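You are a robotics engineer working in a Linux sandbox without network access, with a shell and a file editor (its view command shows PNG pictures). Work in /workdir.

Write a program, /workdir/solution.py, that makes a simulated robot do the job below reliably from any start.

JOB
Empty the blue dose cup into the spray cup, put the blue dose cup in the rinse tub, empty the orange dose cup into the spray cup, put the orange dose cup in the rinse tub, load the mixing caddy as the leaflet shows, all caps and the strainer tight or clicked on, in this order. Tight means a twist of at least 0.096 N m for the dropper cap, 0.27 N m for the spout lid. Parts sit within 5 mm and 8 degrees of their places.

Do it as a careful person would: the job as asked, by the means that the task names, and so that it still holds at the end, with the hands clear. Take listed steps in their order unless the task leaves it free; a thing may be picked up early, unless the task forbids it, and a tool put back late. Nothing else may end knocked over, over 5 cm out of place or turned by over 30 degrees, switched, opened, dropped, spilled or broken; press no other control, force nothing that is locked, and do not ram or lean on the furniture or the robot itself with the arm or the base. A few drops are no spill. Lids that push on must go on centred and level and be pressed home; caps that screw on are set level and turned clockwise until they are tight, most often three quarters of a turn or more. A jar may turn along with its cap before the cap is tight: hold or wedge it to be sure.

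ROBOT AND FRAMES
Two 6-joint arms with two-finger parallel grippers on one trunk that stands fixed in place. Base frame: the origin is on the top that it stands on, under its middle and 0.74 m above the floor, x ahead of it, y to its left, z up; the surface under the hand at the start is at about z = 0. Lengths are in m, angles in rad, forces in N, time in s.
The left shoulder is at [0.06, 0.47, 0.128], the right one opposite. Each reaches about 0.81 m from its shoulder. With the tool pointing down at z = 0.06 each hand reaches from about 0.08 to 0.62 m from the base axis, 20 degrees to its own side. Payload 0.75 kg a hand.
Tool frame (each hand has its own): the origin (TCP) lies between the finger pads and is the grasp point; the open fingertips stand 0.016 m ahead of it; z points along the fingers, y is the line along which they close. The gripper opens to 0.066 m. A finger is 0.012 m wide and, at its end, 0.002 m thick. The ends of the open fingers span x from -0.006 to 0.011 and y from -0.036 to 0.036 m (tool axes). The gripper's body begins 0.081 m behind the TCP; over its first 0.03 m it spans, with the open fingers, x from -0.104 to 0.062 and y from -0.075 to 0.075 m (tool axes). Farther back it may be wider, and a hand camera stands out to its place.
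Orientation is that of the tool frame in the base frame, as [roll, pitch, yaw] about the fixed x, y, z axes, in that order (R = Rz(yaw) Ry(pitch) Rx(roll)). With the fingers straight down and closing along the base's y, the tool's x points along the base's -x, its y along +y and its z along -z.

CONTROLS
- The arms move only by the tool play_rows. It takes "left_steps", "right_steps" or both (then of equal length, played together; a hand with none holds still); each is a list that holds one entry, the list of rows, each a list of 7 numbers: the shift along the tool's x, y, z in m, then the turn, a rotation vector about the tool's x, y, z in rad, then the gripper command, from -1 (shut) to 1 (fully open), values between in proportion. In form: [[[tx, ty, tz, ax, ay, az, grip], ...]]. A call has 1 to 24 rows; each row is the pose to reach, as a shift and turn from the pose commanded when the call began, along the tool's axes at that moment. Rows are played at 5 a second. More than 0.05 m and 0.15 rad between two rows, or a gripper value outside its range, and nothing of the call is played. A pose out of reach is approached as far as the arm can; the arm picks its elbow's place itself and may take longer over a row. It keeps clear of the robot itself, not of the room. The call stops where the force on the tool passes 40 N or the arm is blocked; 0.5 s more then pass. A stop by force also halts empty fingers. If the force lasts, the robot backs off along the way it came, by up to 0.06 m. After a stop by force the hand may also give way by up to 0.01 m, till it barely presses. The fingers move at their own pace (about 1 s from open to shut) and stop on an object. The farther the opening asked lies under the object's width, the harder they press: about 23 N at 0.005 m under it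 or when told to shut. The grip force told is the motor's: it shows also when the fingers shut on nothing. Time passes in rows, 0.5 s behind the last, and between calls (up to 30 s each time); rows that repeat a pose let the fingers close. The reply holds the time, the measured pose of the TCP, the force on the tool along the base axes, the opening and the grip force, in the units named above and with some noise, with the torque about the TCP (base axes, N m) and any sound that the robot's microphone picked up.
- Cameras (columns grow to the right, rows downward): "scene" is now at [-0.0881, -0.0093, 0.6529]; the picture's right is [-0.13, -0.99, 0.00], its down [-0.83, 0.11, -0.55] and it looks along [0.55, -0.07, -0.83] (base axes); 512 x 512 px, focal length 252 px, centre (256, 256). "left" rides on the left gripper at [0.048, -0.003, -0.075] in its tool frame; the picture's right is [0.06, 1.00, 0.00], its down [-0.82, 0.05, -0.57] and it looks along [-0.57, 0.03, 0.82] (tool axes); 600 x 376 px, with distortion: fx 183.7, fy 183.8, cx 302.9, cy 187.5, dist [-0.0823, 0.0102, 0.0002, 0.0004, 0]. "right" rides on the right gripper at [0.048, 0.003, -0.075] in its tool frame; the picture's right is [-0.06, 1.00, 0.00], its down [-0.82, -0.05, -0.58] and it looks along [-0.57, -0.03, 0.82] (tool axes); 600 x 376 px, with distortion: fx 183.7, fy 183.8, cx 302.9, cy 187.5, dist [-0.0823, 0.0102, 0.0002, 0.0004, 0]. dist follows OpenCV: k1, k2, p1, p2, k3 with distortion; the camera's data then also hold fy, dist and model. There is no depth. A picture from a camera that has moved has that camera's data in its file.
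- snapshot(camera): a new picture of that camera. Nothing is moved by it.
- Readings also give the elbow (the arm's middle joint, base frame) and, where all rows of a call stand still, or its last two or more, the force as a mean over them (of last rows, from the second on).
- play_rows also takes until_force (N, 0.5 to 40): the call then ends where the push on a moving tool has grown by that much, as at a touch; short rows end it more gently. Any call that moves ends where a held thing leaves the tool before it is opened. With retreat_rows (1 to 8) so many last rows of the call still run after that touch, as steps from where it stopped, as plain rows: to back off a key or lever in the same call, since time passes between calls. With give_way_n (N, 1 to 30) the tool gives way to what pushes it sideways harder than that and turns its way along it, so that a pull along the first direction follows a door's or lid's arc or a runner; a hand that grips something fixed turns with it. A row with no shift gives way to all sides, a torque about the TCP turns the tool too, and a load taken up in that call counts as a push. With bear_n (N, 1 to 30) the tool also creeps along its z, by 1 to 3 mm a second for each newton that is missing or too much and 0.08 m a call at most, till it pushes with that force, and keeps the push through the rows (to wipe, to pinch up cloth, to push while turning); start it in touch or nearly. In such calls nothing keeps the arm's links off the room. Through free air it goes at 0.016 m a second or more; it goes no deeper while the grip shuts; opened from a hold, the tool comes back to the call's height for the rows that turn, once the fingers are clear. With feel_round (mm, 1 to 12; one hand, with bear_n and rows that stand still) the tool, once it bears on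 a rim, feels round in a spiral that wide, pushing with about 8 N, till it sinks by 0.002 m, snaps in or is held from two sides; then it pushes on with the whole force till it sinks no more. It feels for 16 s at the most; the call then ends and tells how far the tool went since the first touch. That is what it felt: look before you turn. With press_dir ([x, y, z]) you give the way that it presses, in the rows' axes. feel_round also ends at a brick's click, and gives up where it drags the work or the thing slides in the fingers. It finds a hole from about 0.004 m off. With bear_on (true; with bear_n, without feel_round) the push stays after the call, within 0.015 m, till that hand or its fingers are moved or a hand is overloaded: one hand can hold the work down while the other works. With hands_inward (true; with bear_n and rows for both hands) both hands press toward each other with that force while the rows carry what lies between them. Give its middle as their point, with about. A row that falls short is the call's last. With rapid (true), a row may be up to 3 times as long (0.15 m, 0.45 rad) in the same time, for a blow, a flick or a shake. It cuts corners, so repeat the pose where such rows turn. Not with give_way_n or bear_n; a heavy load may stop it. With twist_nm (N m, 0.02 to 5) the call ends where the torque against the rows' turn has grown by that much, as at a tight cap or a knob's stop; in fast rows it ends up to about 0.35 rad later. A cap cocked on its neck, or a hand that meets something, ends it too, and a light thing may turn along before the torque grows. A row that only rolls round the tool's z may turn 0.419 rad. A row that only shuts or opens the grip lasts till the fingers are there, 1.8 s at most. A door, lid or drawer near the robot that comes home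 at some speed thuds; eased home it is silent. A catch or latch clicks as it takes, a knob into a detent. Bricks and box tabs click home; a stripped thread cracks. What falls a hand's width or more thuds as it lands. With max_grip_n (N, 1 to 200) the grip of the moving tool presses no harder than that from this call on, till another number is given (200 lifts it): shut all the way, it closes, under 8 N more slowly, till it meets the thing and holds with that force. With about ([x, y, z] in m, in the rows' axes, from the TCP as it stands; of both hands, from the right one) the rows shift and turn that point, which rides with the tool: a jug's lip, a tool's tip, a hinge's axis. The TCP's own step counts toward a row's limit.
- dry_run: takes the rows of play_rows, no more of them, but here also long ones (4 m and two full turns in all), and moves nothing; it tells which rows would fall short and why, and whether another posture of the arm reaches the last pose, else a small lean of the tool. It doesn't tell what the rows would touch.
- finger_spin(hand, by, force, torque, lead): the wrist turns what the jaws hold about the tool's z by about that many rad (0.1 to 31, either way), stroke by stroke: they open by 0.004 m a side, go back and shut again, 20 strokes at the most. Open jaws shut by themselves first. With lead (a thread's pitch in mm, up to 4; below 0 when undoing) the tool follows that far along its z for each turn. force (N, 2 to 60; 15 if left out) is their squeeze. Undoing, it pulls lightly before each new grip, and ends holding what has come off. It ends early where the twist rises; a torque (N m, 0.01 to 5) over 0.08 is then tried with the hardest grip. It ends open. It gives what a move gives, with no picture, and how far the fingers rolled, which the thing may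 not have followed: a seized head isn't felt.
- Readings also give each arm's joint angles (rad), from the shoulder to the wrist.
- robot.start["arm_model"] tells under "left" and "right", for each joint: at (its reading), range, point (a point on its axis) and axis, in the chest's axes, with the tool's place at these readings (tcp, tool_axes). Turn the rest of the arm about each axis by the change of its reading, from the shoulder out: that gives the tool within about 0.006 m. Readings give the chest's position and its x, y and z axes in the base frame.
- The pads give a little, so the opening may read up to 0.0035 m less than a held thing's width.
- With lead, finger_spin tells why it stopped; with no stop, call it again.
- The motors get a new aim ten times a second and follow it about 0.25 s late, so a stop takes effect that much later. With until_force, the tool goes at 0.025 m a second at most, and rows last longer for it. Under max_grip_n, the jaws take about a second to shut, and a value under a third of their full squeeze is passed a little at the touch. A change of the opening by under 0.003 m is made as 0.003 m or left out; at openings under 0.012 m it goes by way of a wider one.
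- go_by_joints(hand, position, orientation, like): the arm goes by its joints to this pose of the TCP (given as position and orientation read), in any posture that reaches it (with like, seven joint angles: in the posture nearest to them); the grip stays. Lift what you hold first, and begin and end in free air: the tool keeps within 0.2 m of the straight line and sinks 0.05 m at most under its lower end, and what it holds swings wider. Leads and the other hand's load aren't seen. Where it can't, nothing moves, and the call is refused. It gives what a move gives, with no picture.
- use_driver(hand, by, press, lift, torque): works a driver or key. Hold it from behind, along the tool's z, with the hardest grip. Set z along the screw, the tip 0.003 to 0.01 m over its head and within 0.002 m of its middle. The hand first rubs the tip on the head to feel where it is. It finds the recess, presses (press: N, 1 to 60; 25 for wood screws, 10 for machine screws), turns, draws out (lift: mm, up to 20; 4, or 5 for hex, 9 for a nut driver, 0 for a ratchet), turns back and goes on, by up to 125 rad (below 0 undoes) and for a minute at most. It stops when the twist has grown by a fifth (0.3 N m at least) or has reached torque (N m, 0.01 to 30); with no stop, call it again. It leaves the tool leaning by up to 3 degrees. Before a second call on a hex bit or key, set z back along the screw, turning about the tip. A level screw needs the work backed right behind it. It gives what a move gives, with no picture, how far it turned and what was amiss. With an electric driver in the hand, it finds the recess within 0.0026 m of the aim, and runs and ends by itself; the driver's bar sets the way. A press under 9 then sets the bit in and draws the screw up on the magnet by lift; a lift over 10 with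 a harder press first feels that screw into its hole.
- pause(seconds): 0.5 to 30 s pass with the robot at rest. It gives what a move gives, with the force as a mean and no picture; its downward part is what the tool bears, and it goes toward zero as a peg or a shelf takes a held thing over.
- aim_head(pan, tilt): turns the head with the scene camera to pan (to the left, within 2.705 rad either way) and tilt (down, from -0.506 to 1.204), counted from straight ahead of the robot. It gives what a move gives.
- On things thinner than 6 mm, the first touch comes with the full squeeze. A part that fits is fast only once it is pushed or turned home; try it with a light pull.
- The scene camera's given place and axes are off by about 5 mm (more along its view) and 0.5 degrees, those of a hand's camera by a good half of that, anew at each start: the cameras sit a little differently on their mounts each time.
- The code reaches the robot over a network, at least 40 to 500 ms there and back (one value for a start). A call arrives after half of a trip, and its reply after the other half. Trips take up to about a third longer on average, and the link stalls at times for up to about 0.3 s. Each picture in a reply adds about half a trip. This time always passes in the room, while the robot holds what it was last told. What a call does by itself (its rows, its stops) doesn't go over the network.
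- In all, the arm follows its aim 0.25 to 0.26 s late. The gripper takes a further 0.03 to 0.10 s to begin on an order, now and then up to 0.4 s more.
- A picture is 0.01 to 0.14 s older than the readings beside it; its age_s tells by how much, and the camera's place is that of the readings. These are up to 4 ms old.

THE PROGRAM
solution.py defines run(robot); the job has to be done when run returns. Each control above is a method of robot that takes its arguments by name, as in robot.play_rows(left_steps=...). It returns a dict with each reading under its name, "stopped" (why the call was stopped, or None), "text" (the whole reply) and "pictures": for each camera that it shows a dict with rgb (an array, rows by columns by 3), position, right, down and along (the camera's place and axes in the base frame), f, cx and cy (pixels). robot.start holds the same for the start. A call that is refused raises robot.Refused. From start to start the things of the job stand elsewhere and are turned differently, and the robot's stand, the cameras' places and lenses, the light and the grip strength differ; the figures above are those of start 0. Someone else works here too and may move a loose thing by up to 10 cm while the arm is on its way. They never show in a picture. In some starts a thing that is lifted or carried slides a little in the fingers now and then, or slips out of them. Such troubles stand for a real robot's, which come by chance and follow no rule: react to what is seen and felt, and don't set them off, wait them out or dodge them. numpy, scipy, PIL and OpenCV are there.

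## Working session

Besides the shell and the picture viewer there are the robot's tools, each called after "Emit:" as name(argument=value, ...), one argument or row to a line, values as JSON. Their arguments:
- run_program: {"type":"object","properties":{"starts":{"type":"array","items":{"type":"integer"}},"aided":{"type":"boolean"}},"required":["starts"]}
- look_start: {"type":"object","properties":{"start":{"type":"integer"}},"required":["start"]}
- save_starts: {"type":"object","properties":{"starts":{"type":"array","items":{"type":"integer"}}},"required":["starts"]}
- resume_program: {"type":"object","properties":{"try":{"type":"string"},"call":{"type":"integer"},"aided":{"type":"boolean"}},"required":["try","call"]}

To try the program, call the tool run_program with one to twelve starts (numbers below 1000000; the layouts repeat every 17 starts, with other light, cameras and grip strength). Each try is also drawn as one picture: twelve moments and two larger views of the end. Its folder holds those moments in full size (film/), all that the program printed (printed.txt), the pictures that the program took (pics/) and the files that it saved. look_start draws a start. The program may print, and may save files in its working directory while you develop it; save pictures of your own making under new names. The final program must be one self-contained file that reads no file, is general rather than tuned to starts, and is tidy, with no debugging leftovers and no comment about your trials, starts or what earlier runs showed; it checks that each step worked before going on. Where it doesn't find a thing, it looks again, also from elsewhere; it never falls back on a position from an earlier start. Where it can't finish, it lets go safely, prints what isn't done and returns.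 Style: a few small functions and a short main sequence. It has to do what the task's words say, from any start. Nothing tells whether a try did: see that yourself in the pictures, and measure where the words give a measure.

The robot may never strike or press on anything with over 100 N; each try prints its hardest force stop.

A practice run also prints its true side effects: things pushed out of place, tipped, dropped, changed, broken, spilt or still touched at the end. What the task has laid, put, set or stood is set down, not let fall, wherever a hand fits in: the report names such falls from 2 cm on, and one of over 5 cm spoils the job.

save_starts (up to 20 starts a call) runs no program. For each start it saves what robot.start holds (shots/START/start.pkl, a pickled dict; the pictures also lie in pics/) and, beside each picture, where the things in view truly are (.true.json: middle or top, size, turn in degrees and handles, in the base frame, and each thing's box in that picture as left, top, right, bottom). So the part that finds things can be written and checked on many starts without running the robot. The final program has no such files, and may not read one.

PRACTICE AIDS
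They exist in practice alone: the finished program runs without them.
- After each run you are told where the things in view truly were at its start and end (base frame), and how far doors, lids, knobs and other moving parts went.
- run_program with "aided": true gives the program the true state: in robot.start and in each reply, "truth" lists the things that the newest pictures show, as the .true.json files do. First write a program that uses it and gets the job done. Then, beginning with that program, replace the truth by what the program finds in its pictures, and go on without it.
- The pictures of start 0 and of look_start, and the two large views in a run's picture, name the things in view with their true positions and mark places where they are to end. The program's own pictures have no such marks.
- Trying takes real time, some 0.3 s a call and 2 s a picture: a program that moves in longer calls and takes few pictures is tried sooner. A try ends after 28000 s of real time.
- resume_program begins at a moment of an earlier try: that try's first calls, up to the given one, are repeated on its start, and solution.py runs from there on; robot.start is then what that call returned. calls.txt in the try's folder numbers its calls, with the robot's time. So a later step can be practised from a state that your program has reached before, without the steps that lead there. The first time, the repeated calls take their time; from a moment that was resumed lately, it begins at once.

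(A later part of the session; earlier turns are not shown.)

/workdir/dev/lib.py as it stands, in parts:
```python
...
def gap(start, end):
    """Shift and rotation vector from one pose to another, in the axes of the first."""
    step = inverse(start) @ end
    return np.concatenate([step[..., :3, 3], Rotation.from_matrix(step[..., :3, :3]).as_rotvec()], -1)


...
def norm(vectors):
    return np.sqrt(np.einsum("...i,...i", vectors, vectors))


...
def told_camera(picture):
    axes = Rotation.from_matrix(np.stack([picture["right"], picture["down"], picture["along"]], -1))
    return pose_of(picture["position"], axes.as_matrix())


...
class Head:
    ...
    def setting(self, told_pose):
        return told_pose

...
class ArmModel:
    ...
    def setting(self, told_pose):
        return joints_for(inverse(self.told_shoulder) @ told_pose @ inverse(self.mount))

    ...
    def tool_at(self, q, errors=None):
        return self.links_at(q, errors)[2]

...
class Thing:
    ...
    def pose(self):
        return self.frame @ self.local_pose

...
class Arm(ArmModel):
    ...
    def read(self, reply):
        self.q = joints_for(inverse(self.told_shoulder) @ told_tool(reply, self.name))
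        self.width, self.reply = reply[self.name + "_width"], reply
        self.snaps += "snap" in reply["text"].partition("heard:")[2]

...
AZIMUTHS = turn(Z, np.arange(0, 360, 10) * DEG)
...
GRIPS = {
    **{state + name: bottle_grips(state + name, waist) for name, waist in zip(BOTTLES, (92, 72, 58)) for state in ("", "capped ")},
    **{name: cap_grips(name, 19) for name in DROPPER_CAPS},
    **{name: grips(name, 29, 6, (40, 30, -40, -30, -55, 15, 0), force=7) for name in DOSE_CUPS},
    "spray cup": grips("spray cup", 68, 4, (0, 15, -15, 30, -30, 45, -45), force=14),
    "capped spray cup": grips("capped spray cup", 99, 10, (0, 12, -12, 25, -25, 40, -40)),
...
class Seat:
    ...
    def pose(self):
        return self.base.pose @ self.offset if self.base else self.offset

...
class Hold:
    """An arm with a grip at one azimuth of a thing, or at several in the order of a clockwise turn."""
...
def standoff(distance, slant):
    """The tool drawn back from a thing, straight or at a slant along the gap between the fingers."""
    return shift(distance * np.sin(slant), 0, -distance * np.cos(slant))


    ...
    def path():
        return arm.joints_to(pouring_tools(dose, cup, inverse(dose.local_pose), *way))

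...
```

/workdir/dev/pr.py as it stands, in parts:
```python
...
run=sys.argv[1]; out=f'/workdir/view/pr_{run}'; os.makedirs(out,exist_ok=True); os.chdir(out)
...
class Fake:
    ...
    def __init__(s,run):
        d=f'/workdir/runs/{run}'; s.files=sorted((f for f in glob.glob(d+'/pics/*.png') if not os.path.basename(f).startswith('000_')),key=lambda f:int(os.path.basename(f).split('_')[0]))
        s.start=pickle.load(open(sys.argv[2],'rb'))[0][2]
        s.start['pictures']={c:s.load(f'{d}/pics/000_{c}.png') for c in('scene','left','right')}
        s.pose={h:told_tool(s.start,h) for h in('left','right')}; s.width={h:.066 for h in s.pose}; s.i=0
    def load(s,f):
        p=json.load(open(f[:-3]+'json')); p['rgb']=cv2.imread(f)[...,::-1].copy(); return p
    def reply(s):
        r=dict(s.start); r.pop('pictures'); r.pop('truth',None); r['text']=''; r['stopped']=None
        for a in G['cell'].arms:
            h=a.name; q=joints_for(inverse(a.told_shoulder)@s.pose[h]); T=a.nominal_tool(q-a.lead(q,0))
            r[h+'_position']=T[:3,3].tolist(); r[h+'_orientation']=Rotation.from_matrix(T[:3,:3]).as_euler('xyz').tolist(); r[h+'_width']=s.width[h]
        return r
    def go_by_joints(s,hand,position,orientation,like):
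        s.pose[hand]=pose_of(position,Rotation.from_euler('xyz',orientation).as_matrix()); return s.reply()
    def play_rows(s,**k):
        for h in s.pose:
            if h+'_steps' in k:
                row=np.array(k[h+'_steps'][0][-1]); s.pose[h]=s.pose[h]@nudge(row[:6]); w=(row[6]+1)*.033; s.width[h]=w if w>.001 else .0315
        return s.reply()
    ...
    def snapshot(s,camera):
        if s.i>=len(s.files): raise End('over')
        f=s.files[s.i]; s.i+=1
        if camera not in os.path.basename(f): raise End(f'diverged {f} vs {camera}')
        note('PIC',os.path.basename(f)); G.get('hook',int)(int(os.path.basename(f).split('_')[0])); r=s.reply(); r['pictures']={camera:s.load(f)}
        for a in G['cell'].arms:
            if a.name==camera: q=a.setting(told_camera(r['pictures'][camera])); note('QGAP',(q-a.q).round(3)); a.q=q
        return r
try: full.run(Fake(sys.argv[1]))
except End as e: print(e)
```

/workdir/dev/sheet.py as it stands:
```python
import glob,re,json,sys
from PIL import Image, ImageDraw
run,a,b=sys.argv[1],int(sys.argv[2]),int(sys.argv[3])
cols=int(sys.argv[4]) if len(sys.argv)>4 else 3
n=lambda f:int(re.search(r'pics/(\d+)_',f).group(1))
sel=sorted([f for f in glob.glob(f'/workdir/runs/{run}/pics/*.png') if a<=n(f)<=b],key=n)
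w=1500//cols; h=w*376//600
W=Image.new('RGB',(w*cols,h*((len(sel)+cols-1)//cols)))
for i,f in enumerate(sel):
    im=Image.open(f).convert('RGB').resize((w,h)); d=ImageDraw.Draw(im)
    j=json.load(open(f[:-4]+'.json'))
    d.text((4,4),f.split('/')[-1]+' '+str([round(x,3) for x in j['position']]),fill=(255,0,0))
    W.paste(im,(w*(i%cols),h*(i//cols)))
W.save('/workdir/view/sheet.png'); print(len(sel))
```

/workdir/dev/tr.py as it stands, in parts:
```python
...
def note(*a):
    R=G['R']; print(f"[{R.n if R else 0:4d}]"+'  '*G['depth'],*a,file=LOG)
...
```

View /workdir/view/sheet.png

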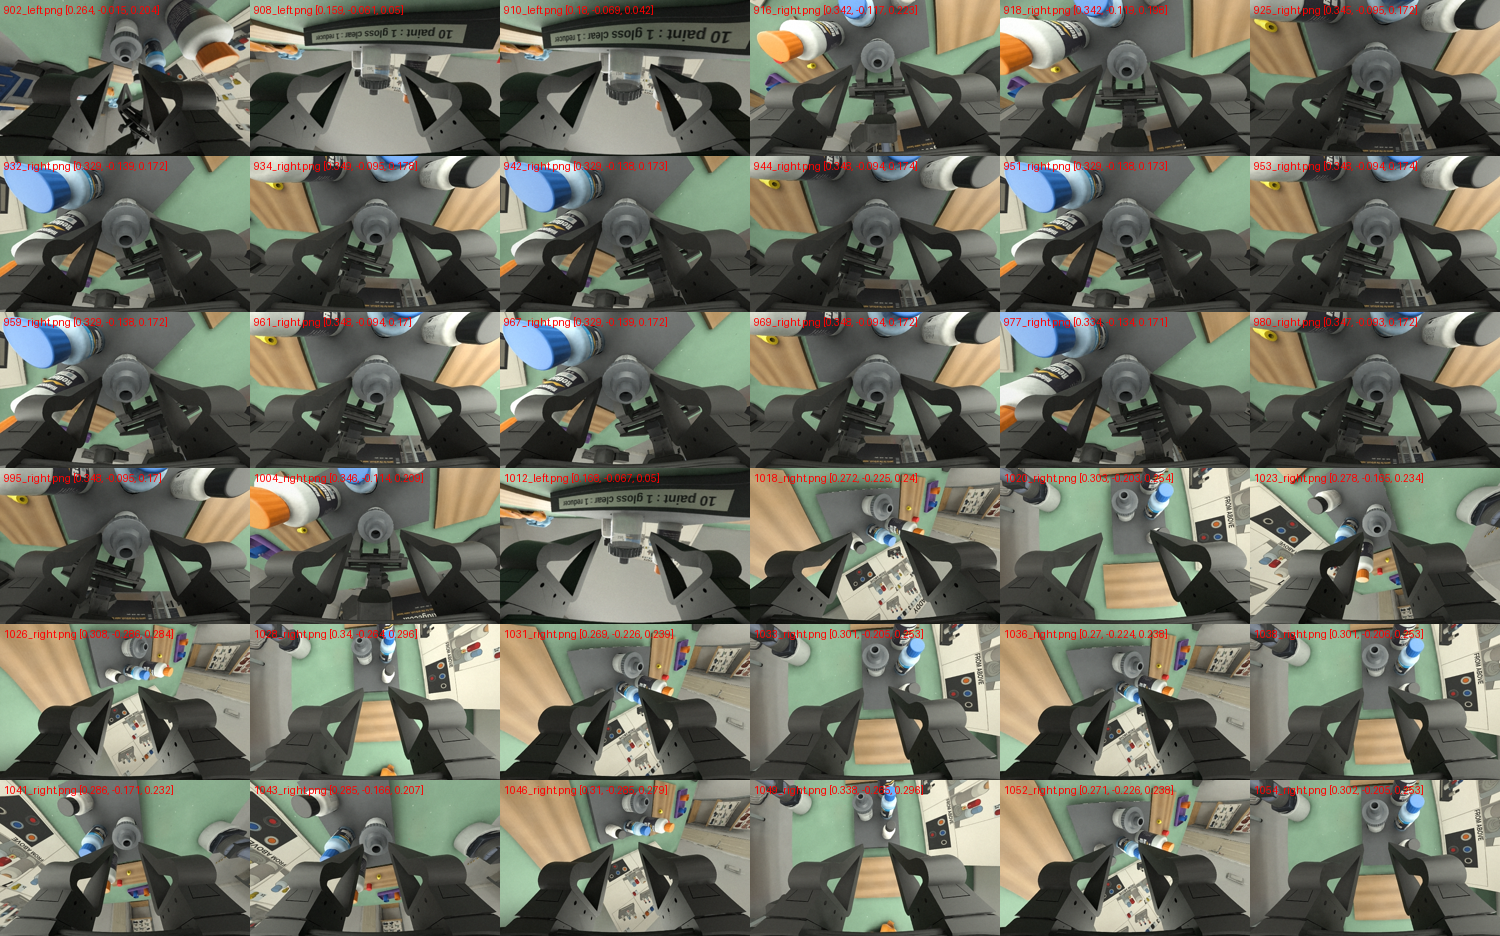

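```bash
cd /workdir/dev; export OMP_NUM_THREADS=1; sed -i "s|s.start=pickle.load(open(sys.argv\[2\],'rb'))\[0\]\[2\]|s.start=pickle.load(open(sys.argv[2],'rb')); s.start=s.start if isinstance(s.start,dict) else s.start[0][2]|" pr.py; cat cfg.json; cat full.py | head -150; (time python3 pr.py 059_start160 /workdir/shots/160/start.pkl) 2>&1 | tail -5
```

```text
{"keep_views":0}
# dev: the whole job with tracing and a checkpoint before each step
from tr import *
CFG=json.load(open('/workdir/dev/cfg.json'))
_rec=World.reconsider
def reconsider(self,thing,views,place,reach,*a):
    p=thing.pose; _rec(self,thing,views,place,reach,*a); g=gap(p,thing.pose)
    if np.abs(g).max()>1e-9: note('reconsidered',thing.name,(p[:3,3]).round(3),round(tilt_of(p)/DEG),'->',thing.pose[:3,3].round(3),round(tilt_of(thing.pose)/DEG))
    if reach>.1 or CFG.get('keep_views'): os.makedirs('views',exist_ok=True); c=G['cell']; R=c.robot; c.robot=None; [setattr(a,'robot',None) for a in c.arms]; pickle.dump((c,thing,views),open(f'views/{R.n}_{thing.name}.pkl','wb')); c.robot=R; [setattr(a,'robot',R) for a in c.arms]
World.reconsider=reconsider
_pt=lib.plan_twist
def plan_twist(*a):
    r=_pt(*a); note('plan_twist',short(r)); return r
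lib.plan_twist=plan_twist
_lr=lib.look_round
def look_round(cell,*a):
    G['views']=_lr(cell,*a); return G['views']
lib.look_round=look_round
_in=lib.inspect
def inspect(cell,thing):
    r=_in(cell,thing); v=G['views']
    if v: note('INSPECTED',thing.name,'%.2f'%r,'agree %.2f rate %.2f'%(cell.world.agreement(thing,v),cell.world.rate(thing,thing.pose[None],v)[0]),'base' if thing.base else '',(truth_gap(thing) or [''])[0])
    return r
lib.inspect=inspect
_holds=Seat.holds
def holds(self,thing):
    r=_holds(self,thing); m=self.miss(thing)
    if norm(m)<.03 and not thing.holder: note('HOLDS',thing.name,bool(r),(m*1000).round(1),'lean %.1f'%(tilt_of(inverse(self.pose)@thing.pose)/DEG),(truth_gap(thing) or [''])[0])
    return r
Seat.holds=holds
for n in ('roll_away',): wrap(lib,n)
_confirm=lib.confirm; INJ={}
def confirm(cell,arm,thing,*around):
    r=_confirm(cell,arm,thing,*around)
    if thing.name in DOSE_CUPS and thing.holder:
        t=tilt_of(thing.pose)/DEG
        if t>25: note('TIPPED',thing.name,round(t),'room %.1f'%(1000*room(cell.world,arm,arm.q,load=(thing,thing.local_pose))),tr(thing.name),tr('spray cup'))
        if CFG.get('inject') and thing.name not in INJ and t>(25 if (thing.name[0]=='b')==bool(START%2) else 100):
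            INJ[thing.name]=1; note('TROUBLE injected'); e=Trouble('injected'); e.told=1; raise e
    return r
lib.confirm=confirm
START=int(os.getcwd().split('start')[-1]) if 'start' in os.getcwd() else 0
def gaps(cell):
    note('GAPS',' '.join(f'{abbr(t.name)}:{truth_gap(t)[0]},{truth_gap(t)[2]}/{truth_gap(t)[3]}' for t in cell.world.known(PARTS) if truth_gap(t)))
@guarded
def run(robot):
    cell=begin(robot,CFG.get('ck')); R=G['R']
    if not CFG.get('ck'): cell.steps=list(steps_of_job(cell.world)); cell.number=0
    only=CFG.get('steps',{}); only=only.get(str(START%17),only.get('*'))
    try:
        if not CFG.get('ck'): lib.survey(cell); note('FOUND',' '.join(f'{abbr(t.name)}:{t.middle.round(3)},{tilt_of(t.pose)/DEG:.0f}' if t.known else abbr(t.name)+':MISSING' for t in cell.world.things.values())); gaps(cell)
        while cell.steps and cell.number<CFG.get('until',99):
            if only is not None and cell.number not in only: cell.steps.pop(0); cell.number+=1; continue
            checkpoint(cell,str(cell.number)); note('STEP',cell.number,cell.steps[0][0],'real',round(time.time()-T0))
            attempt(cell,*cell.steps[0][1:]); cell.steps.pop(0); cell.number+=1
        print('DONE',cell.number); note('DONE')
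    except (Trouble,robot.Refused) as trouble:
        note('GIVING UP',trouble); print('GIVING UP at',cell.number,trouble)
        with suppress(robot.Refused): lib.recover(cell,False)
    cell.rest(); checkpoint(cell,'end')
diverged /workdir/runs/059_start160/pics/217_right.png vs left

real	0m58.434s
user	0m57.729s
sys	0m0.886s
```

```bash
cd /workdir/dev; export OMP_NUM_THREADS=1; grep -v -E "QGAP|PIC" ../view/pr_059_start160/out.txt | cut -c1-260 | tail -40;  (time python3 pr.py 059_start167 /workdir/shots/167/start.pkl) 2>&1 | tail -5;  grep -v -E "QGAP" ../view/pr_059_start167/out.txt | cut -c1-260 | tail -40
```

```text
[ 135] pick  orange dose cup hold(left,grip(w33,l40),1)
[ 135]   approach  orange dose cup hold(left,grip(w33,l40),1)
[ 137]     look left dtool [ 0.9 -1.3 -0.8] ora_dos:77
[ 138]     settle left calls 1 err [0. 0. 0.] [-0.  0. -0.]
[ 139]     look left dtool [-0.7 -0.6 -1. ] ora_dos:80
[ 140]     settle left calls 1 err [0. 0. 0.] [-0.  0. -0.]
[ 141]   fingers left (0,7) -> 0.0315 0.2 moved [-0.  0.  0.]
[ 143]   look left dtool [-1.7  0.3 -1.8] ora_dos:100(0.8,1.0)
[ 143] pour  orange dose cup spray cup
[ 146]   look left dtool [0.7 0.2 1. ] ora_dos:100
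[ 148]   look left dtool [0.1 0.6 0.9] spr_cup:100 ora_dos:98
[ 148]   TIPPED orange dose cup 37 room 14.2 None None
[ 149]   settle left calls 1 err [ 0.  0. -0.] [ 0. -0.  0.]
[ 155]   look left dtool [ 2.2 -1.5 -1.5] spr_cup:79(1.8,0.1) ora_dos:92
[ 155]   TIPPED orange dose cup 124 room 16.3 None None
[ 157] CHECKPOINT 3 call 157
[ 157] STEP 3 put the orange dose cup in the rinse tub real 53
[ 157] set_down  orange dose cup seat(rinse tub,[0.277 0.422 0.004])
[ 159]   look left dtool [-0.8 -0.3  0.1] rin_tub:92(1.5,0.6) ora_dos:96
[ 159]   lower orange dose cup seat(rinse tub,[0.276 0.422 0.004])
[ 160]     settle left calls 1 err [0. 0. 0.] [-0.  0. -0.]
[ 161]    -> True
[ 161] let_go  orange dose cup rinse tub
[ 163]   fingers left (0.04675) -> 0.04674545454545455 0.2 moved [0. 0. 0.]
[ 165]   look left dtool [ 0.3 -0.3 -1. ] rin_tub:98(1.1,0.3) ora_dos:55(1.7,0.6)
[ 166] HOLDS orange dose cup True [-0.8 -0.3 -0.5] lean 0.6 
[ 166] CHECKPOINT 4 call 166
[ 166] STEP 4 put the reducer in the caddy real 55
[ 166] pick  reducer hold(right,grip(w51,l50),1)
[ 166]   approach  reducer hold(right,grip(w51,l50),1)
[ 169]     look right dtool [-4.5 -2.2  1.3] bot_boa:95(1.6,0.6) reduc:83
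[ 170]     settle right calls 1 err [ 0.1 -0.  -0.1] [ 0. -0.  0.]
[ 171]     look right dtool [ 0.7 -1.1 -1. ] reduc:74
[ 172]     settle right calls 1 err [ 0.1 -0.  -0. ] [ 0. -0.  0.]
[ 173]   fingers right (0,200) -> 0.0315 0.1 moved [ 0. -0. -0.]
[ 173]   TROUBLE the fingers did not get the reducer
[ 173] recover  keep_load=1
[ 175]   fingers right (0.0455) -> 0.0455 0.1 moved [0. 0. 0.]
[ 178] find  caddy
[ 178]   inspect  caddy
diverged /workdir/runs/059_start167/pics/311_left.png vs right

real	1m26.237s
user	1m25.611s
sys	0m1.030s
[ 232]   PIC 279_left.png
[ 233]   look left dtool [-0.4  1.7  1.1] ora_dos:98
[ 233]   TIPPED orange dose cup 124 room 17.5 None None
[ 235] CHECKPOINT 3 call 235
[ 235] STEP 3 put the orange dose cup in the rinse tub real 81
[ 235] set_down  orange dose cup seat(rinse tub,[0.271 0.335 0.004])
[ 237]   PIC 284_left.png
[ 238]   look left dtool [1.5 2.2 1.6] rin_tub:93 ora_dos:100
[ 238]   lower orange dose cup seat(rinse tub,[0.271 0.335 0.004])
[ 239]     settle left calls 1 err [ 0.  0. -0.] [-0. -0. -0.]
[ 240]    -> True
[ 240] let_go  orange dose cup rinse tub
[ 242]   fingers left (0.04675) -> 0.04674545454545455 0.1 moved [0. 0. 0.]
[ 243]   PIC 291_left.png
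[ 244]   look left dtool [-1.4  0.1  2.2] ora_dos:49(2.7,0.5)
[ 245] HOLDS orange dose cup True [ 0.2  2.  -0.1] lean 0.5 
[ 245] CHECKPOINT 4 call 245
[ 245] STEP 4 put the reducer in the caddy real 82
[ 245] pick  reducer hold(right,grip(w23,l-15),1)
[ 245]   approach  reducer hold(right,grip(w23,l-15),1)
[ 246]     PIC 295_right.png
[ 247]     look right dtool [ 2.4  1.1 -1.3] reduc:86
[ 248]     settle right calls 1 err [-0.   0.  -0.1] [ 0. -0. -0.]
[ 248]     PIC 299_right.png
[ 249]     look right dtool [-0.5  1.7 -1.9] reduc:84
[ 250]     settle right calls 1 err [-0.   0.  -0.1] [ 0. -0. -0.]
[ 251]   fingers right (0,200) -> 0.0315 0.2 moved [-0.  0. -0.]
[ 251]   TROUBLE the fingers did not get the reducer
[ 251] recover  keep_load=1
[ 253]   fingers right (0.0455) -> 0.0455 0.2 moved [0. 0. 0.]
[ 255] find  caddy
[ 255]   inspect  caddy
[ 256]     PIC 305_right.png
[ 257]     look right dtool [-109.1   29.9   85.8] reduc:33
[ 259]     PIC 307_right.png
[ 260]     look right dtool [-88.3 -72.3  95.9] reduc:4 dus_cap:0
[ 260]    -> 0.8725
[ 260]   INSPECTED caddy 0.87 agree 0.87 rate 0.00  
[ 260] find  reducer
[ 262]   inspect  reducer
```

```bash
cd /workdir/dev; export OMP_NUM_THREADS=1; python3 - <<'E'
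s=open('pr.py').read()
s=s.replace("s.width[h]=w if w>.001 else .0315","s.width[h]=w if w>.001 else G.get('ww'+h,.0315)")
s=s.replace("try: full.run(","""_sq=lib.squeeze
def squeeze(arm,thing,grip):
    G['ww'+arm.name]=grip.width-.0015; return _sq(arm,thing,grip)
lib.squeeze=squeeze
try: full.run(""")
open('pr.py','w').write(s)
E
(time python3 pr.py 059_start160 /workdir/shots/160/start.pkl) 2>&1 | tail -5; grep -v -E "QGAP|PIC|settle|fingers" ../view/pr_059_start160/out.txt | cut -c1-200 | tail -40; grep FOUND ../view/pr_059_start160/out.txt
```

```text
real 105 cpu 106 calls 268

real	1m45.618s
user	1m45.234s
sys	0m0.783s
[ 253]   inspect  reducer
[ 255]     look left dtool [-0.7  0.9  0.5] 
[ 257]     look left dtool [0.  0.8 1. ] 
[ 257]    -> 1.216
[ 257]   INSPECTED reducer 1.22 agree 0.89 rate 0.42 base 
[ 258] make_room  reducer function
[ 258]   plan_twist (2.48,hold(right,grip(w51,l-80),1),hold(left,grip(w29,l10),11))
[ 258] stopover  orange cap ..
[ 258]   TROUBLE neither hand can take the orange cap anywhere
[ 258] roll_away  orange cap
[ 258]   TROUBLE neither hand can get at the orange cap
[ 258] recover  keep_load=1
[ 258] find  reducer
[ 258]   inspect  reducer
[ 260]     look left dtool [-1.3  0.   1.3] 
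[ 262]     look left dtool [0.2 0.8 0.7] 
[ 262]    -> 1.197
[ 262]   INSPECTED reducer 1.20 agree 0.87 rate 0.43 base 
[ 263] make_room  reducer function
[ 263]   plan_twist (3.253,hold(right,grip(w51,l-80),1),hold(left,grip(w29,l10),11))
[ 263] stopover  orange cap ..
[ 263]   TROUBLE neither hand can take the orange cap anywhere
[ 263] roll_away  orange cap
[ 263]   TROUBLE neither hand can get at the orange cap
[ 263] recover  keep_load=2
[ 263] find  reducer
[ 263]   inspect  reducer
[ 265]     look left dtool [-0.8  1.   0. ] 
[ 267]     look left dtool [-0.4  1.1  0.6] 
[ 267]    -> 1.194
[ 267]   INSPECTED reducer 1.19 agree 0.86 rate 0.43 base 
[ 268] make_room  reducer function
[ 268]   plan_twist (2.623,hold(right,grip(w51,l-80),1),hold(left,grip(w29,l10),11))
[ 268] stopover  orange cap ..
[ 268]   TROUBLE neither hand can take the orange cap anywhere
[ 268] roll_away  orange cap
[ 268]   TROUBLE neither hand can get at the orange cap
[ 268] GIVING UP neither hand can get at the orange cap
[ 268] recover  False
[ 268] CHECKPOINT end call 268
[ 103] FOUND caddy:[0.355 0.022 0.016],0 cup_boa:[0.337 0.25  0.004],0 bot_boa:[ 0.333 -0.242  0.004],0 rin_tub:[0.309 0.427 0.011],0 leafl:[ 0.634 -0.031  0.133],0 reduc:[ 0.464 -0.136  0.074],0 gloss:[ 0.331 -0.279  0.067],0 paint:[ 0.28  -0.381  0.049],0 spr_cup:[0.288 0.317 0.05 ],0 blu_dos:[0.384 0.274 0.03 ],0 ora_dos:[0.078 0.332 0.022],0 spo_lid:[0.049 0.169 0.017],0 ora_cap:[0.472 0.058 0.01 ],0 blu_cap:[ 0.243 -0.195  0.017],0 bla_cap:[ 0.161 -0.152  0.01 ],0 dus_cap:[0.189 0.097 0.014],0 strai:[0.485 0.242 0.008],82
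```

```bash
cd /workdir; export OMP_NUM_THREADS=1; python3 dev/sheet.py 059_start160 200 300 6; cat shots/160/pics/000_scene.true.json | python3 -c "
import json,sys
d=json.load(sys.stdin)
for t in (d if isinstance(d,list) else d.get('things',d)): print(str(t)[:170])"
```

```text
18
{'name': 'blue dose cup', 'centre': [0.383, 0.274, 0.03], 'size': [0.035, 0.035, 0.044], 'yaw': -16.0, 'tilt': 0, 'foot_top_z': [0.008, 0.052], 'box': [189, 239, 200, 252
{'name': 'spray cup', 'centre': [0.287, 0.316, 0.049], 'size': [0.052, 0.052, 0.082], 'yaw': -54.0, 'tilt': 0, 'foot_top_z': [0.008, 0.09], 'box': [165, 251, 187, 275]}
{'name': 'rinse tub inside', 'top': [0.309, 0.422, 0.004], 'size': [0.08, 0.15], 'yaw': -86.0}
{'name': 'orange dose cup', 'centre': [0.078, 0.328, 0.022], 'size': [0.035, 0.035, 0.044], 'yaw': -22.0, 'tilt': 0, 'foot_top_z': [0.0, 0.044], 'box': [147, 315, 163, 33
{'name': 'mixing caddy', 'centre': [0.336, 0.0, 0.016], 'size': [0.25, 0.16, 0.032], 'yaw': -90.0, 'tilt': 0, 'foot_top_z': [0.0, 0.032], 'box': [228, 241, 298, 283]}
{'name': 'reducer dropper', 'centre': [0.465, -0.134, 0.074], 'size': [0.051, 0.051, 0.148], 'yaw': 28.0, 'tilt': 0, 'foot_top_z': [0.0, 0.148], 'box': [290, 211, 308, 24
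{'name': 'gloss dropper', 'centre': [0.333, -0.278, 0.067], 'size': [0.042, 0.042, 0.118], 'yaw': -90.0, 'tilt': 0, 'foot_top_z': [0.008, 0.126], 'box': [331, 245, 351, 2
{'name': 'paint dropper', 'centre': [0.283, -0.38, 0.049], 'size': [0.036, 0.036, 0.097], 'yaw': 37.0, 'tilt': 0, 'foot_top_z': [0.0, 0.097], 'box': [361, 264, 382, 285]}
{'name': 'dropper cap', 'centre': [0.472, 0.059, 0.01], 'size': [0.029, 0.029, 0.019], 'yaw': 53.0, 'tilt': 0, 'foot_top_z': [0.0, 0.019], 'box': [247, 231, 254, 239]}
{'name': 'dropper cap', 'centre': [0.245, -0.195, 0.018], 'size': [0.027, 0.027, 0.019], 'yaw': 90.0, 'tilt': 0, 'foot_top_z': [0.008, 0.027], 'box': [313, 281, 322, 290]
{'name': 'dropper cap', 'centre': [0.164, -0.152, 0.01], 'size': [0.025, 0.025, 0.019], 'yaw': 158.0, 'tilt': 0, 'foot_top_z': [0.0, 0.019], 'box': [303, 303, 311, 312]}
{'name': 'spout lid', 'centre': [0.049, 0.167, 0.017], 'size': [0.06, 0.06, 0.034], 'yaw': 6.0, 'tilt': 0, 'foot_top_z': [0.0, 0.034], 'box': [196, 327, 216, 348]}
{'name': 'paint strainer', 'centre': [0.483, 0.243, 0.007], 'size': [0.017, 0.017, 0.022], 'yaw': -94.0, 'tilt': 82, 'foot_top_z': [-0.005, 0.02]}
{'name': 'dust cap', 'centre': [0.19, 0.097, 0.014], 'size': [0.028, 0.028, 0.028], 'yaw': 159.0, 'tilt': 0, 'foot_top_z': [0.0, 0.028], 'box': [230, 290, 238, 301]}
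{'name': 'polishing cloth', 'centre': [0.338, -0.524, 0.017], 'corners': [[0.22, -0.586, 0.008], [0.264, -0.656, 0.001], [0.412, -0.542, 0.001], [0.37, -0.423, 0.001]], '
{'name': 'rinse tub', 'centre': [0.309, 0.422, 0.011], 'size': [0.09, 0.16, 0.022], 'yaw': -86.0, 'tilt': 0, 'foot_top_z': [0.0, 0.022], 'box': [135, 244, 171, 282]}
```

View /workdir/view/sheet.png

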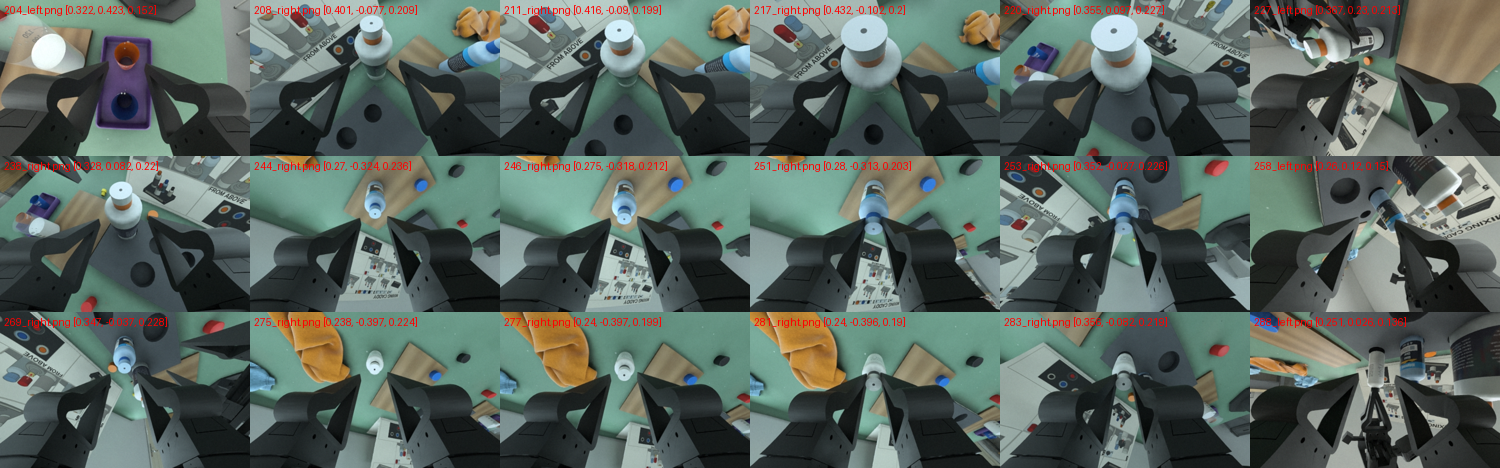

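```bash
cd /workdir/dev; export OMP_NUM_THREADS=1; (time python3 pr.py 059_start167 /workdir/shots/167/start.pkl) 2>&1 | tail -5;  grep -v -E "QGAP|settle|fingers" ../view/pr_059_start167/out.txt | cut -c1-220 | tail -90
```

```text
diverged /workdir/runs/059_start167/pics/517_left.png vs right

real	1m52.447s
user	1m51.922s
sys	0m1.155s
[ 293]   approach  paint hold(right,grip(w19,l-0),1)
[ 294]     PIC 358_right.png
[ 295]     look right dtool [-0.3  0.7  0.2] paint:88
[ 296]     PIC 360_right.png
[ 297]     look right dtool [ 0.1  0.  -0.2] paint:93
[ 300]   PIC 369_right.png
[ 301]   look right dtool [-0.4  0.5 -0.4] paint:91
[ 301] set_down  paint seat(caddy,[ 0.378 -0.176  0.008])
[ 302]   PIC 371_right.png
[ 303]   look right dtool [-0.  -0.3  2. ] caddy:93 paint:90
[ 306]   PIC 376_left.png
[ 307]   look left dtool [ 1.4 -1.1  1.4] paint:78
[ 307]   lower paint seat(caddy,[ 0.378 -0.176  0.008])
[ 311]    -> True
[ 311] let_go  paint caddy
[ 314]   PIC 385_right.png
[ 315]   look right dtool [ 1.4 -0.3 -2.4] paint:84(2.1,0.3)
[ 318] HOLDS paint True [ 0.9 -0.3 -0. ] lean 0.3 
[ 318] CHECKPOINT 7 call 318
[ 318] STEP 7 screw the orange cap on the reducer real 97
[ 318] make_room  reducer function
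[ 318]   plan_twist (4.061,hold(left,grip(w51,l-80),1),hold(right,grip(w29,l-10),11))
[ 318] pick  orange cap hold(right,grip(w29,l-12),1)
[ 318]   approach  orange cap hold(right,grip(w29,l-12),1)
[ 319]     PIC 390_right.png
[ 320]     look right dtool [-3.2 -0.3  0.9] ora_cap:92
[ 321]     PIC 393_right.png
[ 322]     look right dtool [ 0.4  0.9 -1.1] ora_cap:94
[ 325]   PIC 399_right.png
[ 326]   look right dtool [-0.6  0.6  1.2] ora_cap:93(1.3,1.4)
[ 326] set_down  orange cap seat(reducer,[ 0.378 -0.016  0.146])
[ 327]   PIC 401_right.png
[ 328]   look right dtool [-0.3 -0.8  2.5] reduc:81 ora_cap:85
[ 330]   PIC 405_left.png
[ 331]   look left dtool [ 0.1  2.4 -1.7] ora_cap:90(2.1,2.3)
[ 331]   lower orange cap seat(reducer,[ 0.378 -0.016  0.146])
[ 334]    -> True
[ 334] let_go  orange cap reducer
[ 337]   PIC 414_right.png
[ 338]   look right dtool [ 0.6  0.7 -2.2] reduc:91(1.4,0.3) ora_cap:93(1.4,0.8)
[ 340] HOLDS orange cap True [-0.2  0.2 -0.5] lean 0.8 
[ 340] screw_on  reducer orange cap
[ 340]   plan_twist (4.241,hold(left,grip(w51,l-80),1),hold(right,grip(w29,l-0),11))
[ 340]   approach  reducer hold(left,grip(w51,l-80),1)
[ 342]     PIC 420_left.png
[ 343]     look left dtool [-0.2  3.1 -0.6] reduc:74
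[ 344]     PIC 422_left.png
[ 345]     look left dtool [1.2 1.5 0.2] reduc:68
[ 347]   approach  orange cap hold(right,grip(w29,l-0),1)
[ 349]     PIC 427_right.png
[ 350]     look right dtool [ 0.6 -1.9  1.2] ora_cap:72
[ 351]     PIC 431_right.png
[ 352]     look right dtool [ 0.5 -0.9  0.3] ora_cap:75
[ 354]   PIC 438_right.png
[ 355]   look right dtool [ 0.8 -1.  -7.9] rin_tub:43 ora_cap:87
[ 360]   PIC 444_right.png
[ 361]   look right dtool [-0.4 -0.7  1.1] ora_cap:81
[ 361]   stroke 10 grip(w29,l-0) resisted False cap [378.7 -16.1 154.8] tilt 0.7 None None
[ 362]   PIC 447_right.png
[ 363]   look right dtool [ 0.5 -0.7  2.9] ora_cap:89
[ 368]   PIC 453_right.png
[ 369]   look right dtool [ 1.1 -1.  -2. ] ora_cap:81
[ 369]   stroke 10 grip(w29,l-0) resisted False cap [379.2 -16.4 155.8] tilt 0.6 None None
[ 370]   PIC 455_right.png
[ 371]   look right dtool [ 1.4  0.3 -9.4] ora_cap:86
[ 376]   PIC 463_right.png
[ 377]   look right dtool [ 0.7 -1.2  5.9] ora_cap:86(1.1,0.1)
[ 377]   stroke 10 grip(w29,l-0) resisted False cap [378.8 -15.8 154.1] tilt 0.9 None None
[ 378]   PIC 465_right.png
[ 379]   look right dtool [ 0.3 -0.6 -5.2] ora_cap:85
[ 384]   PIC 474_right.png
[ 385]   look right dtool [ 1.2 -1.6 -2. ] reduc:88(1.0,0.6) ora_cap:88
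[ 385]   stroke 10 grip(w29,l-0) resisted False cap [379.5 -16.9 155.2] tilt 0.9 None None
[ 386]   PIC 476_right.png
[ 387]   look right dtool [ 1.6 -1.3  0. ] ora_cap:92
[ 392]   PIC 485_right.png
[ 393]   look right dtool [ 0.9 -0.4 -0.2] ora_cap:88(1.0,0.1)
[ 393]   stroke 10 grip(w29,l-0) resisted False cap [378.2 -17.2 154.1] tilt 0.7 None None
[ 394]   PIC 487_right.png
[ 395]   look right dtool [ 0.2 -0.5 -5.2] ora_cap:88
[ 400]   PIC 494_right.png
[ 401]   look right dtool [-0.  -1.2 -2.3] reduc:85(1.3,0.5) ora_cap:80
[ 401]   stroke 10 grip(w29,l-0) resisted False cap [378.2 -16.9 153. ] tilt 0.4 None None
[ 402]   PIC 496_right.png
[ 403]   look right dtool [1.1 0.2 2.1] ora_cap:89
[ 408]   PIC 505_right.png
[ 409]   look right dtool [ 0.1 -1.4  1.8] ora_cap:90
[ 409]   stroke 10 grip(w29,l-0) resisted False cap [377.7 -16.8 151.9] tilt 0.5 None None
[ 410]   PIC 510_right.png
[ 411]   look right dtool [-17.5 -12.  -29.5] ora_cap:73
```

```bash
cd /workdir/dev; export OMP_NUM_THREADS=1; python3 - <<'E'
s=open('pr.py').read()
s=s.replace("s.i=0\n","s.i=0\n        s.between=open(d+'/calls.txt').read().split('snapshot')\n",1)
s=s.replace("""        return s.reply()
    def dry_run""","""        r=s.reply()
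        if 'twist_nm' in k and 'go_by_joints' in s.between[s.i]: r['stopped']='torque'
        if s.i<len(s.files) and 'heard' in G: r['text']=G.pop('heard')
        return r
    def dry_run""")
s=s.replace("try: full.run(","""_pr=lib.press
def press(cell,part,snapped):
    G['heard']='heard: snap'; return _pr(cell,part,snapped)
lib.press=press
try: full.run(""")
open('pr.py','w').write(s)
E
(time python3 pr.py 059_start167 /workdir/shots/167/start.pkl) 2>&1 | tail -5;  grep -v -E "QGAP|settle|fingers" ../view/pr_059_start167/out.txt | cut -c1-220 | tail -120
```

```text
diverged /workdir/runs/059_start167/pics/842_right.png vs left

real	2m54.533s
user	2m54.478s
sys	0m1.060s
[ 550]       PIC 664_right.png
[ 551]       look right dtool [ 0.2  0.6 -1.3] paint:89
[ 552]       PIC 666_right.png
[ 553]       look right dtool [ 0.3 -0.2 -0.5] paint:89
[ 556]     PIC 671_right.png
[ 557]     look right dtool [-0.  -0.6  1. ] paint:93(1.2,0.7)
[ 557]   set_down  paint seat(None,[ 0.13 -0.02  0.  ])
[ 558]     PIC 673_right.png
[ 559]     look right dtool [ 1.  -2.7 -0.3] paint:83
[ 559]     lower paint seat(None,[ 0.13 -0.02  0.  ])
[ 561]      -> True
[ 561]   let_go  paint None
[ 564]     PIC 680_right.png
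[ 565]     look right dtool [ 0.  -0.3 -4.3] paint:85(2.8,0.2)
[ 566]   HOLDS paint True [1.5 0.4 0.4] lean 0.2 
[ 566] pick  black cap hold(right,grip(w25,l-0),1)
[ 566]   approach  black cap hold(right,grip(w25,l-0),1)
[ 567]     PIC 684_right.png
[ 568]     look right dtool [-0.3 -1.  -0.2] bla_cap:67
[ 569]     PIC 686_right.png
[ 570]     look right dtool [ 0.  -0.3  1.5] bla_cap:66
[ 573]   PIC 692_right.png
[ 574]   look right dtool [ 0.8 -0.  -3.4] bla_cap:86(2.4,1.6)
[ 574] set_down  black cap seat(paint,[ 0.132 -0.02   0.087])
[ 577]   PIC 696_right.png
[ 578]   look right dtool [1.2 0.8 0.1] paint:86 bla_cap:93
[ 580]   PIC 700_left.png
[ 581]   look left dtool [ 2.1 -0.4  0.3] bla_cap:81
[ 581]   lower black cap seat(paint,[ 0.132 -0.02   0.088])
[ 584]    -> True
[ 584] let_go  black cap paint
[ 587]   PIC 707_right.png
[ 588]   look right dtool [-1.9 -2.7 -1.2] paint:100(3.3,0.1) bla_cap:83
[ 590] HOLDS black cap True [ 0.2 -0.  -1.1] lean 0.3 
[ 590] screw_on  paint black cap
[ 590]   plan_twist (3.276,hold(right,grip(w36,l-70),1),hold(left,grip(w25,l-10),11))
[ 590]   approach  paint hold(right,grip(w36,l-70),1)
[ 592]     PIC 714_right.png
[ 593]     look right dtool [ 0.9 -1.6  0.6] paint:95
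[ 594]     PIC 716_right.png
[ 595]     look right dtool [ 1.8 -0.9 -1.2] paint:90
[ 597]   approach  black cap hold(left,grip(w25,l-10),1)
[ 599]     PIC 724_left.png
[ 600]     look left dtool [ 0.5  0.3 -1.3] paint:100(1.4,0.2) bla_cap:76
[ 601]     PIC 726_left.png
[ 602]     look left dtool [-0.6 -0.3  0.5] bla_cap:79
[ 604]   PIC 730_left.png
[ 605]   look left dtool [ 0.9 -0.1 -0.4] bla_cap:73
[ 610]   PIC 736_left.png
[ 611]   look left dtool [ 1.   1.1 -2.2] bla_cap:89
[ 611]   stroke 10 grip(w25,l-10) resisted False cap [133.9 -16.   96.2] tilt 0.8 None None
[ 612]   PIC 738_left.png
[ 613]   look left dtool [ 0.2  0.1 -0. ] bla_cap:86
[ 618]   PIC 745_left.png
[ 619]   look left dtool [ 1.   0.9 -0.1] bla_cap:93
[ 619]   stroke 10 grip(w25,l-10) resisted False cap [134.  -16.1  95.9] tilt 1.0 None None
[ 620]   PIC 747_left.png
[ 621]   look left dtool [ 1.1  0.2 -1.1] bla_cap:88
[ 626]   PIC 753_left.png
[ 627]   look left dtool [0.1 0.7 0.2] bla_cap:97
[ 627]   stroke 10 grip(w25,l-10) resisted False cap [133.7 -16.3  95.3] tilt 1.3 None None
[ 628]   PIC 756_left.png
[ 629]   look left dtool [ 0.2  0.8 -0.9] bla_cap:93
[ 634]   PIC 762_left.png
[ 635]   look left dtool [-0.9  0.5  0.7] bla_cap:97
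[ 635]   stroke 10 grip(w25,l-10) resisted False cap [133.6 -16.4  94.7] tilt 1.5 None None
[ 636]   PIC 764_left.png
[ 637]   look left dtool [ 0.6 -1.  -1.1] bla_cap:89
[ 642]   PIC 771_left.png
[ 643]   look left dtool [-0.8  1.2  0.2] bla_cap:97
[ 643]   stroke 10 grip(w25,l-10) resisted False cap [134.2 -16.6  94.1] tilt 1.8 None None
[ 644]   PIC 773_left.png
[ 645]   look left dtool [0.3 0.3 0.2] bla_cap:92
[ 648]   STOPPED torque
[ 651]   PIC 780_left.png
[ 652]   look left dtool [ 0.6  0.8 -1.5] paint:100(1.3,0.5) bla_cap:95
[ 652]   stroke 10 grip(w25,l-10) resisted True cap [134.6 -15.9  93.5] tilt 2.4 None None
[ 653]   PIC 782_left.png
[ 654]   look left dtool [1.  0.2 1.3] bla_cap:90
[ 657]   STOPPED torque
[ 660]   PIC 789_left.png
[ 661]   look left dtool [-1.6  0.3 -0.4] bla_cap:91
[ 661]   stroke 3 grip(w25,l-10) resisted True cap [134.1 -16.3  94.7] tilt 2.5 None None
[ 665]   PIC 794_left.png
[ 666]   look left dtool [-1.8 -0.4  1.3] paint:100 bla_cap:89
[ 672]   PIC 802_right.png
[ 673]   look right dtool [ 0.4 -2.  -0.9] paint:90(2.8,0.4) bla_cap:87
[ 675] CHECKPOINT 12 call 675
[ 675] STEP 12 keep the paint in the caddy real 168
[ 675] find  capped paint
[ 675]   inspect  capped paint
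[ 676]     PIC 806_right.png
[ 677]     look right dtool [ 1.7 -1.2 -0.7] cap_pai:91(1.7,0.5)
[ 678]     PIC 808_right.png
[ 679]     look right dtool [-0.2  2.2  0.3] 
[ 679]    -> 0.9114
[ 679]   INSPECTED capped paint 0.91 agree 0.91 rate 0.92  
[ 680] pick  capped paint hold(right,grip(w25,l-0),1)
[ 680]   approach  capped paint hold(right,grip(w25,l-0),1)
[ 681]     PIC 811_right.png
[ 682]     look right dtool [ 1.2 -0.8 -2. ] cap_pai:95
[ 683]     PIC 813_right.png
[ 684]     look right dtool [-0.6 -0.3  0.7] cap_pai:95
[ 687]   PIC 819_right.png
[ 688]   look right dtool [ 0.4 -0.9 -1.9] cap_pai:91
[ 688] set_down  capped paint seat(caddy,[ 0.378 -0.176  0.008])
[ 689]   PIC 821_right.png
[ 690]   look right dtool [0.1 1.3 3.7] caddy:99 cap_pai:87
[ 693]   PIC 825_left.png
[ 694]   look left dtool [-4.7  0.5  3.4] cap_pai:93
[ 694]   lower capped paint seat(caddy,[ 0.378 -0.176  0.008])
[ 698]    -> True
[ 698] let_go  capped paint caddy
[ 701]   PIC 835_right.png
[ 702]   look right dtool [ 0.1 -0.5 -3. ] cap_pai:92(1.5,0.3)
[ 705] HOLDS capped paint True [-0.3 -0.6 -0.6] lean 0.3 
[ 705] CHECKPOINT 13 call 705
[ 705] STEP 13 put the spray cup in the caddy real 173
[ 705] pick  spray cup hold(left,grip(w52,l-30),1)
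[ 705]   approach  spray cup hold(left,grip(w52,l-30),1)
```

```bash
cd /workdir/dev; export OMP_NUM_THREADS=1; python3 - <<'E'
s=open('pr.py').read()
s=s.replace("try: full.run(Fake(sys.argv[1]))","""F=Fake(sys.argv[1])
_ch=lib.choose_hold
def choose_hold(world,thing,later):
    h=_ch(world,thing,later)
    if not h or F.i>=len(F.files): return h
    f=F.files[F.i]; arm=[a for a in world.arms if a.name in os.path.basename(f)][0]; T=arm.tool_at(arm.setting(told_camera(F.load(f))))
    d=[(norm(gap(T,thing.pose@AZIMUTHS@g.pose@standoff(.05,0))*(1,1,1,.1,.1,.1)),g) for g in GRIPS[thing.name]]
    e,g=min(d,key=lambda x:x[0].min()); note('HOLDMATCH',round(e.min(),4))
    return lib.Hold(arm,g,AZIMUTHS[e.argmin()]@g.pose) if e.min()<.02 else h
lib.choose_hold=choose_hold
try: full.run(F)""")
open('pr.py','w').write(s)
E
(time python3 pr.py 059_start167 /workdir/shots/167/start.pkl) 2>&1 | tail -5;  grep -v -E "QGAP|settle|fingers" ../view/pr_059_start167/out.txt | cut -c1-220 | sed -n '/STEP 13/,$p' | grep -v PIC | tail -120
```

```text
diverged /workdir/runs/059_start167/pics/1012_left.png vs right

real	3m1.957s
user	3m1.886s
sys	0m1.139s
[ 705] STEP 13 put the spray cup in the caddy real 163
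[ 705] HOLDMATCH 0.0021
[ 705] pick  spray cup hold(right,grip(w52,l-30),1)
[ 705]   approach  spray cup hold(right,grip(w52,l-30),1)
[ 708]     look right dtool [ 0.6 -1.7  1. ] spr_cup:87
[ 710]     look right dtool [ 0.9 -1.4  0.7] spr_cup:93
[ 714]   look right dtool [ 1.3 -2.1  2.2] spr_cup:81(1.6,0.4)
[ 714] set_down  spray cup seat(caddy,[ 0.302 -0.096  0.008])
[ 717]   look right dtool [ 1.9 -1.4  1.6] caddy:86 spr_cup:92
[ 721]   look left dtool [-1.5  3.  -0.3] spr_cup:95
[ 721]   lower spray cup seat(caddy,[ 0.302 -0.096  0.008])
[ 725]    -> True
[ 725] let_go  spray cup caddy
[ 729]   look right dtool [-3.2  2.  -2.9] spr_cup:87(2.9,0.6)
[ 732] HOLDS spray cup True [1.1 1.5 0.2] lean 0.6 
[ 732] CHECKPOINT 14 call 732
[ 732] STEP 14 screw the spout lid on the spray cup real 166
[ 732] make_room  spray cup function
[ 732]   plan_twist (1.357,hold(left,grip(w52,l-70),1),hold(right,grip(w60,l-0),7))
[ 732] HOLDMATCH 0.0034
[ 732] pick  spout lid hold(left,grip(w20,l-25),1)
[ 732]   approach  spout lid hold(left,grip(w20,l-25),1)
[ 734]     look left dtool [-0.9 -1.  -0.7] spo_lid:96
[ 736]     look left dtool [ 0.7 -0.3  1.2] spo_lid:89
[ 740]   look left dtool [-4.  -0.2 -1.2] spo_lid:89(1.5,0.4)
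[ 740] set_down  spout lid seat(spray cup,[ 0.303 -0.095  0.084])
[ 743]   look left dtool [1.3 0.6 0.2] spr_cup:84 spo_lid:91
[ 746]   look right dtool [-1.7  0.6 -1.3] spo_lid:90(3.3,0.3)
[ 746]   lower spout lid seat(spray cup,[ 0.303 -0.095  0.084])
[ 748]    -> True
[ 748] let_go  spout lid spray cup
[ 752]   look left dtool [-3.7  2.2 -3.3] spo_lid:94(1.1,0.7)
[ 755] HOLDS spout lid True [ 0.1  0.3 -0.8] lean 0.7 
[ 755] screw_on  spray cup spout lid
[ 755]   plan_twist (1.328,hold(left,grip(w52,l-70),1),hold(right,grip(w60,l-0),7))
[ 755]   approach  spray cup hold(left,grip(w52,l-70),1)
[ 758]     look left dtool [0.7 9.8 1.5] bot_boa:45 spr_cup:85
[ 760]     look left dtool [-0.2  6.2  0.3] bot_boa:33 cap_pai:46 spr_cup:87
[ 762]   approach  spout lid hold(right,grip(w60,l-0),1)
[ 765]     look right dtool [ 0.3 -1.1  0.2] spo_lid:90
[ 767]     look right dtool [ 0.3 -1.1  2. ] spo_lid:92
[ 770]   look right dtool [-0.  -0.6  2.8] spo_lid:84
[ 776]   look right dtool [1.5 0.1 1.3] spo_lid:90
[ 776]   stroke 6 grip(w60,l-0) resisted False cap [304.3 -96.7 101.7] tilt 0.8 None None
[ 778]   look right dtool [ 1.9 -0.2 -3.9] spo_lid:90
[ 784]   look right dtool [1.2 0.3 0.5] spo_lid:88
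[ 784]   stroke 6 grip(w60,l-0) resisted False cap [304.1 -96.5 101.6] tilt 0.7 None None
[ 786]   look right dtool [ 1.5 -0.6  0.3] spo_lid:91
[ 792]   look right dtool [ 1.3 -0.7  0.9] spo_lid:88
[ 792]   stroke 6 grip(w60,l-0) resisted False cap [304.3 -96.  100.6] tilt 0.9 None None
[ 794]   look right dtool [ 1.7 -0.7 -0.5] spo_lid:89
[ 800]   look right dtool [ 1.1 -0.  -0. ] spo_lid:89
[ 800]   stroke 6 grip(w60,l-0) resisted False cap [304.3 -95.9  99.8] tilt 0.8 None None
[ 802]   look right dtool [ 1.3 -0.5  2.4] spo_lid:90
[ 808]   look right dtool [ 2.2  0.4 -0. ] spo_lid:91
[ 808]   stroke 6 grip(w60,l-0) resisted False cap [304.2 -96.3 100. ] tilt 0.9 None None
[ 810]   look right dtool [ 1.1 -0.9  0.8] spo_lid:87
[ 816]   look right dtool [1.4 0.1 0.7] spo_lid:88
[ 816]   stroke 6 grip(w60,l-0) resisted False cap [304.2 -96.3  99.6] tilt 0.7 None None
[ 818]   look right dtool [ 0.5 -0.9  0.3] spo_lid:86
[ 824]   look right dtool [ 1.5 -1.4  1.3] spo_lid:85
[ 824]   stroke 6 grip(w60,l-0) resisted False cap [304.5 -95.8  98.7] tilt 0.9 None None
[ 826]   look right dtool [ -0.3   0.3 -38.6] spo_lid:88
[ 829]   STOPPED torque
```

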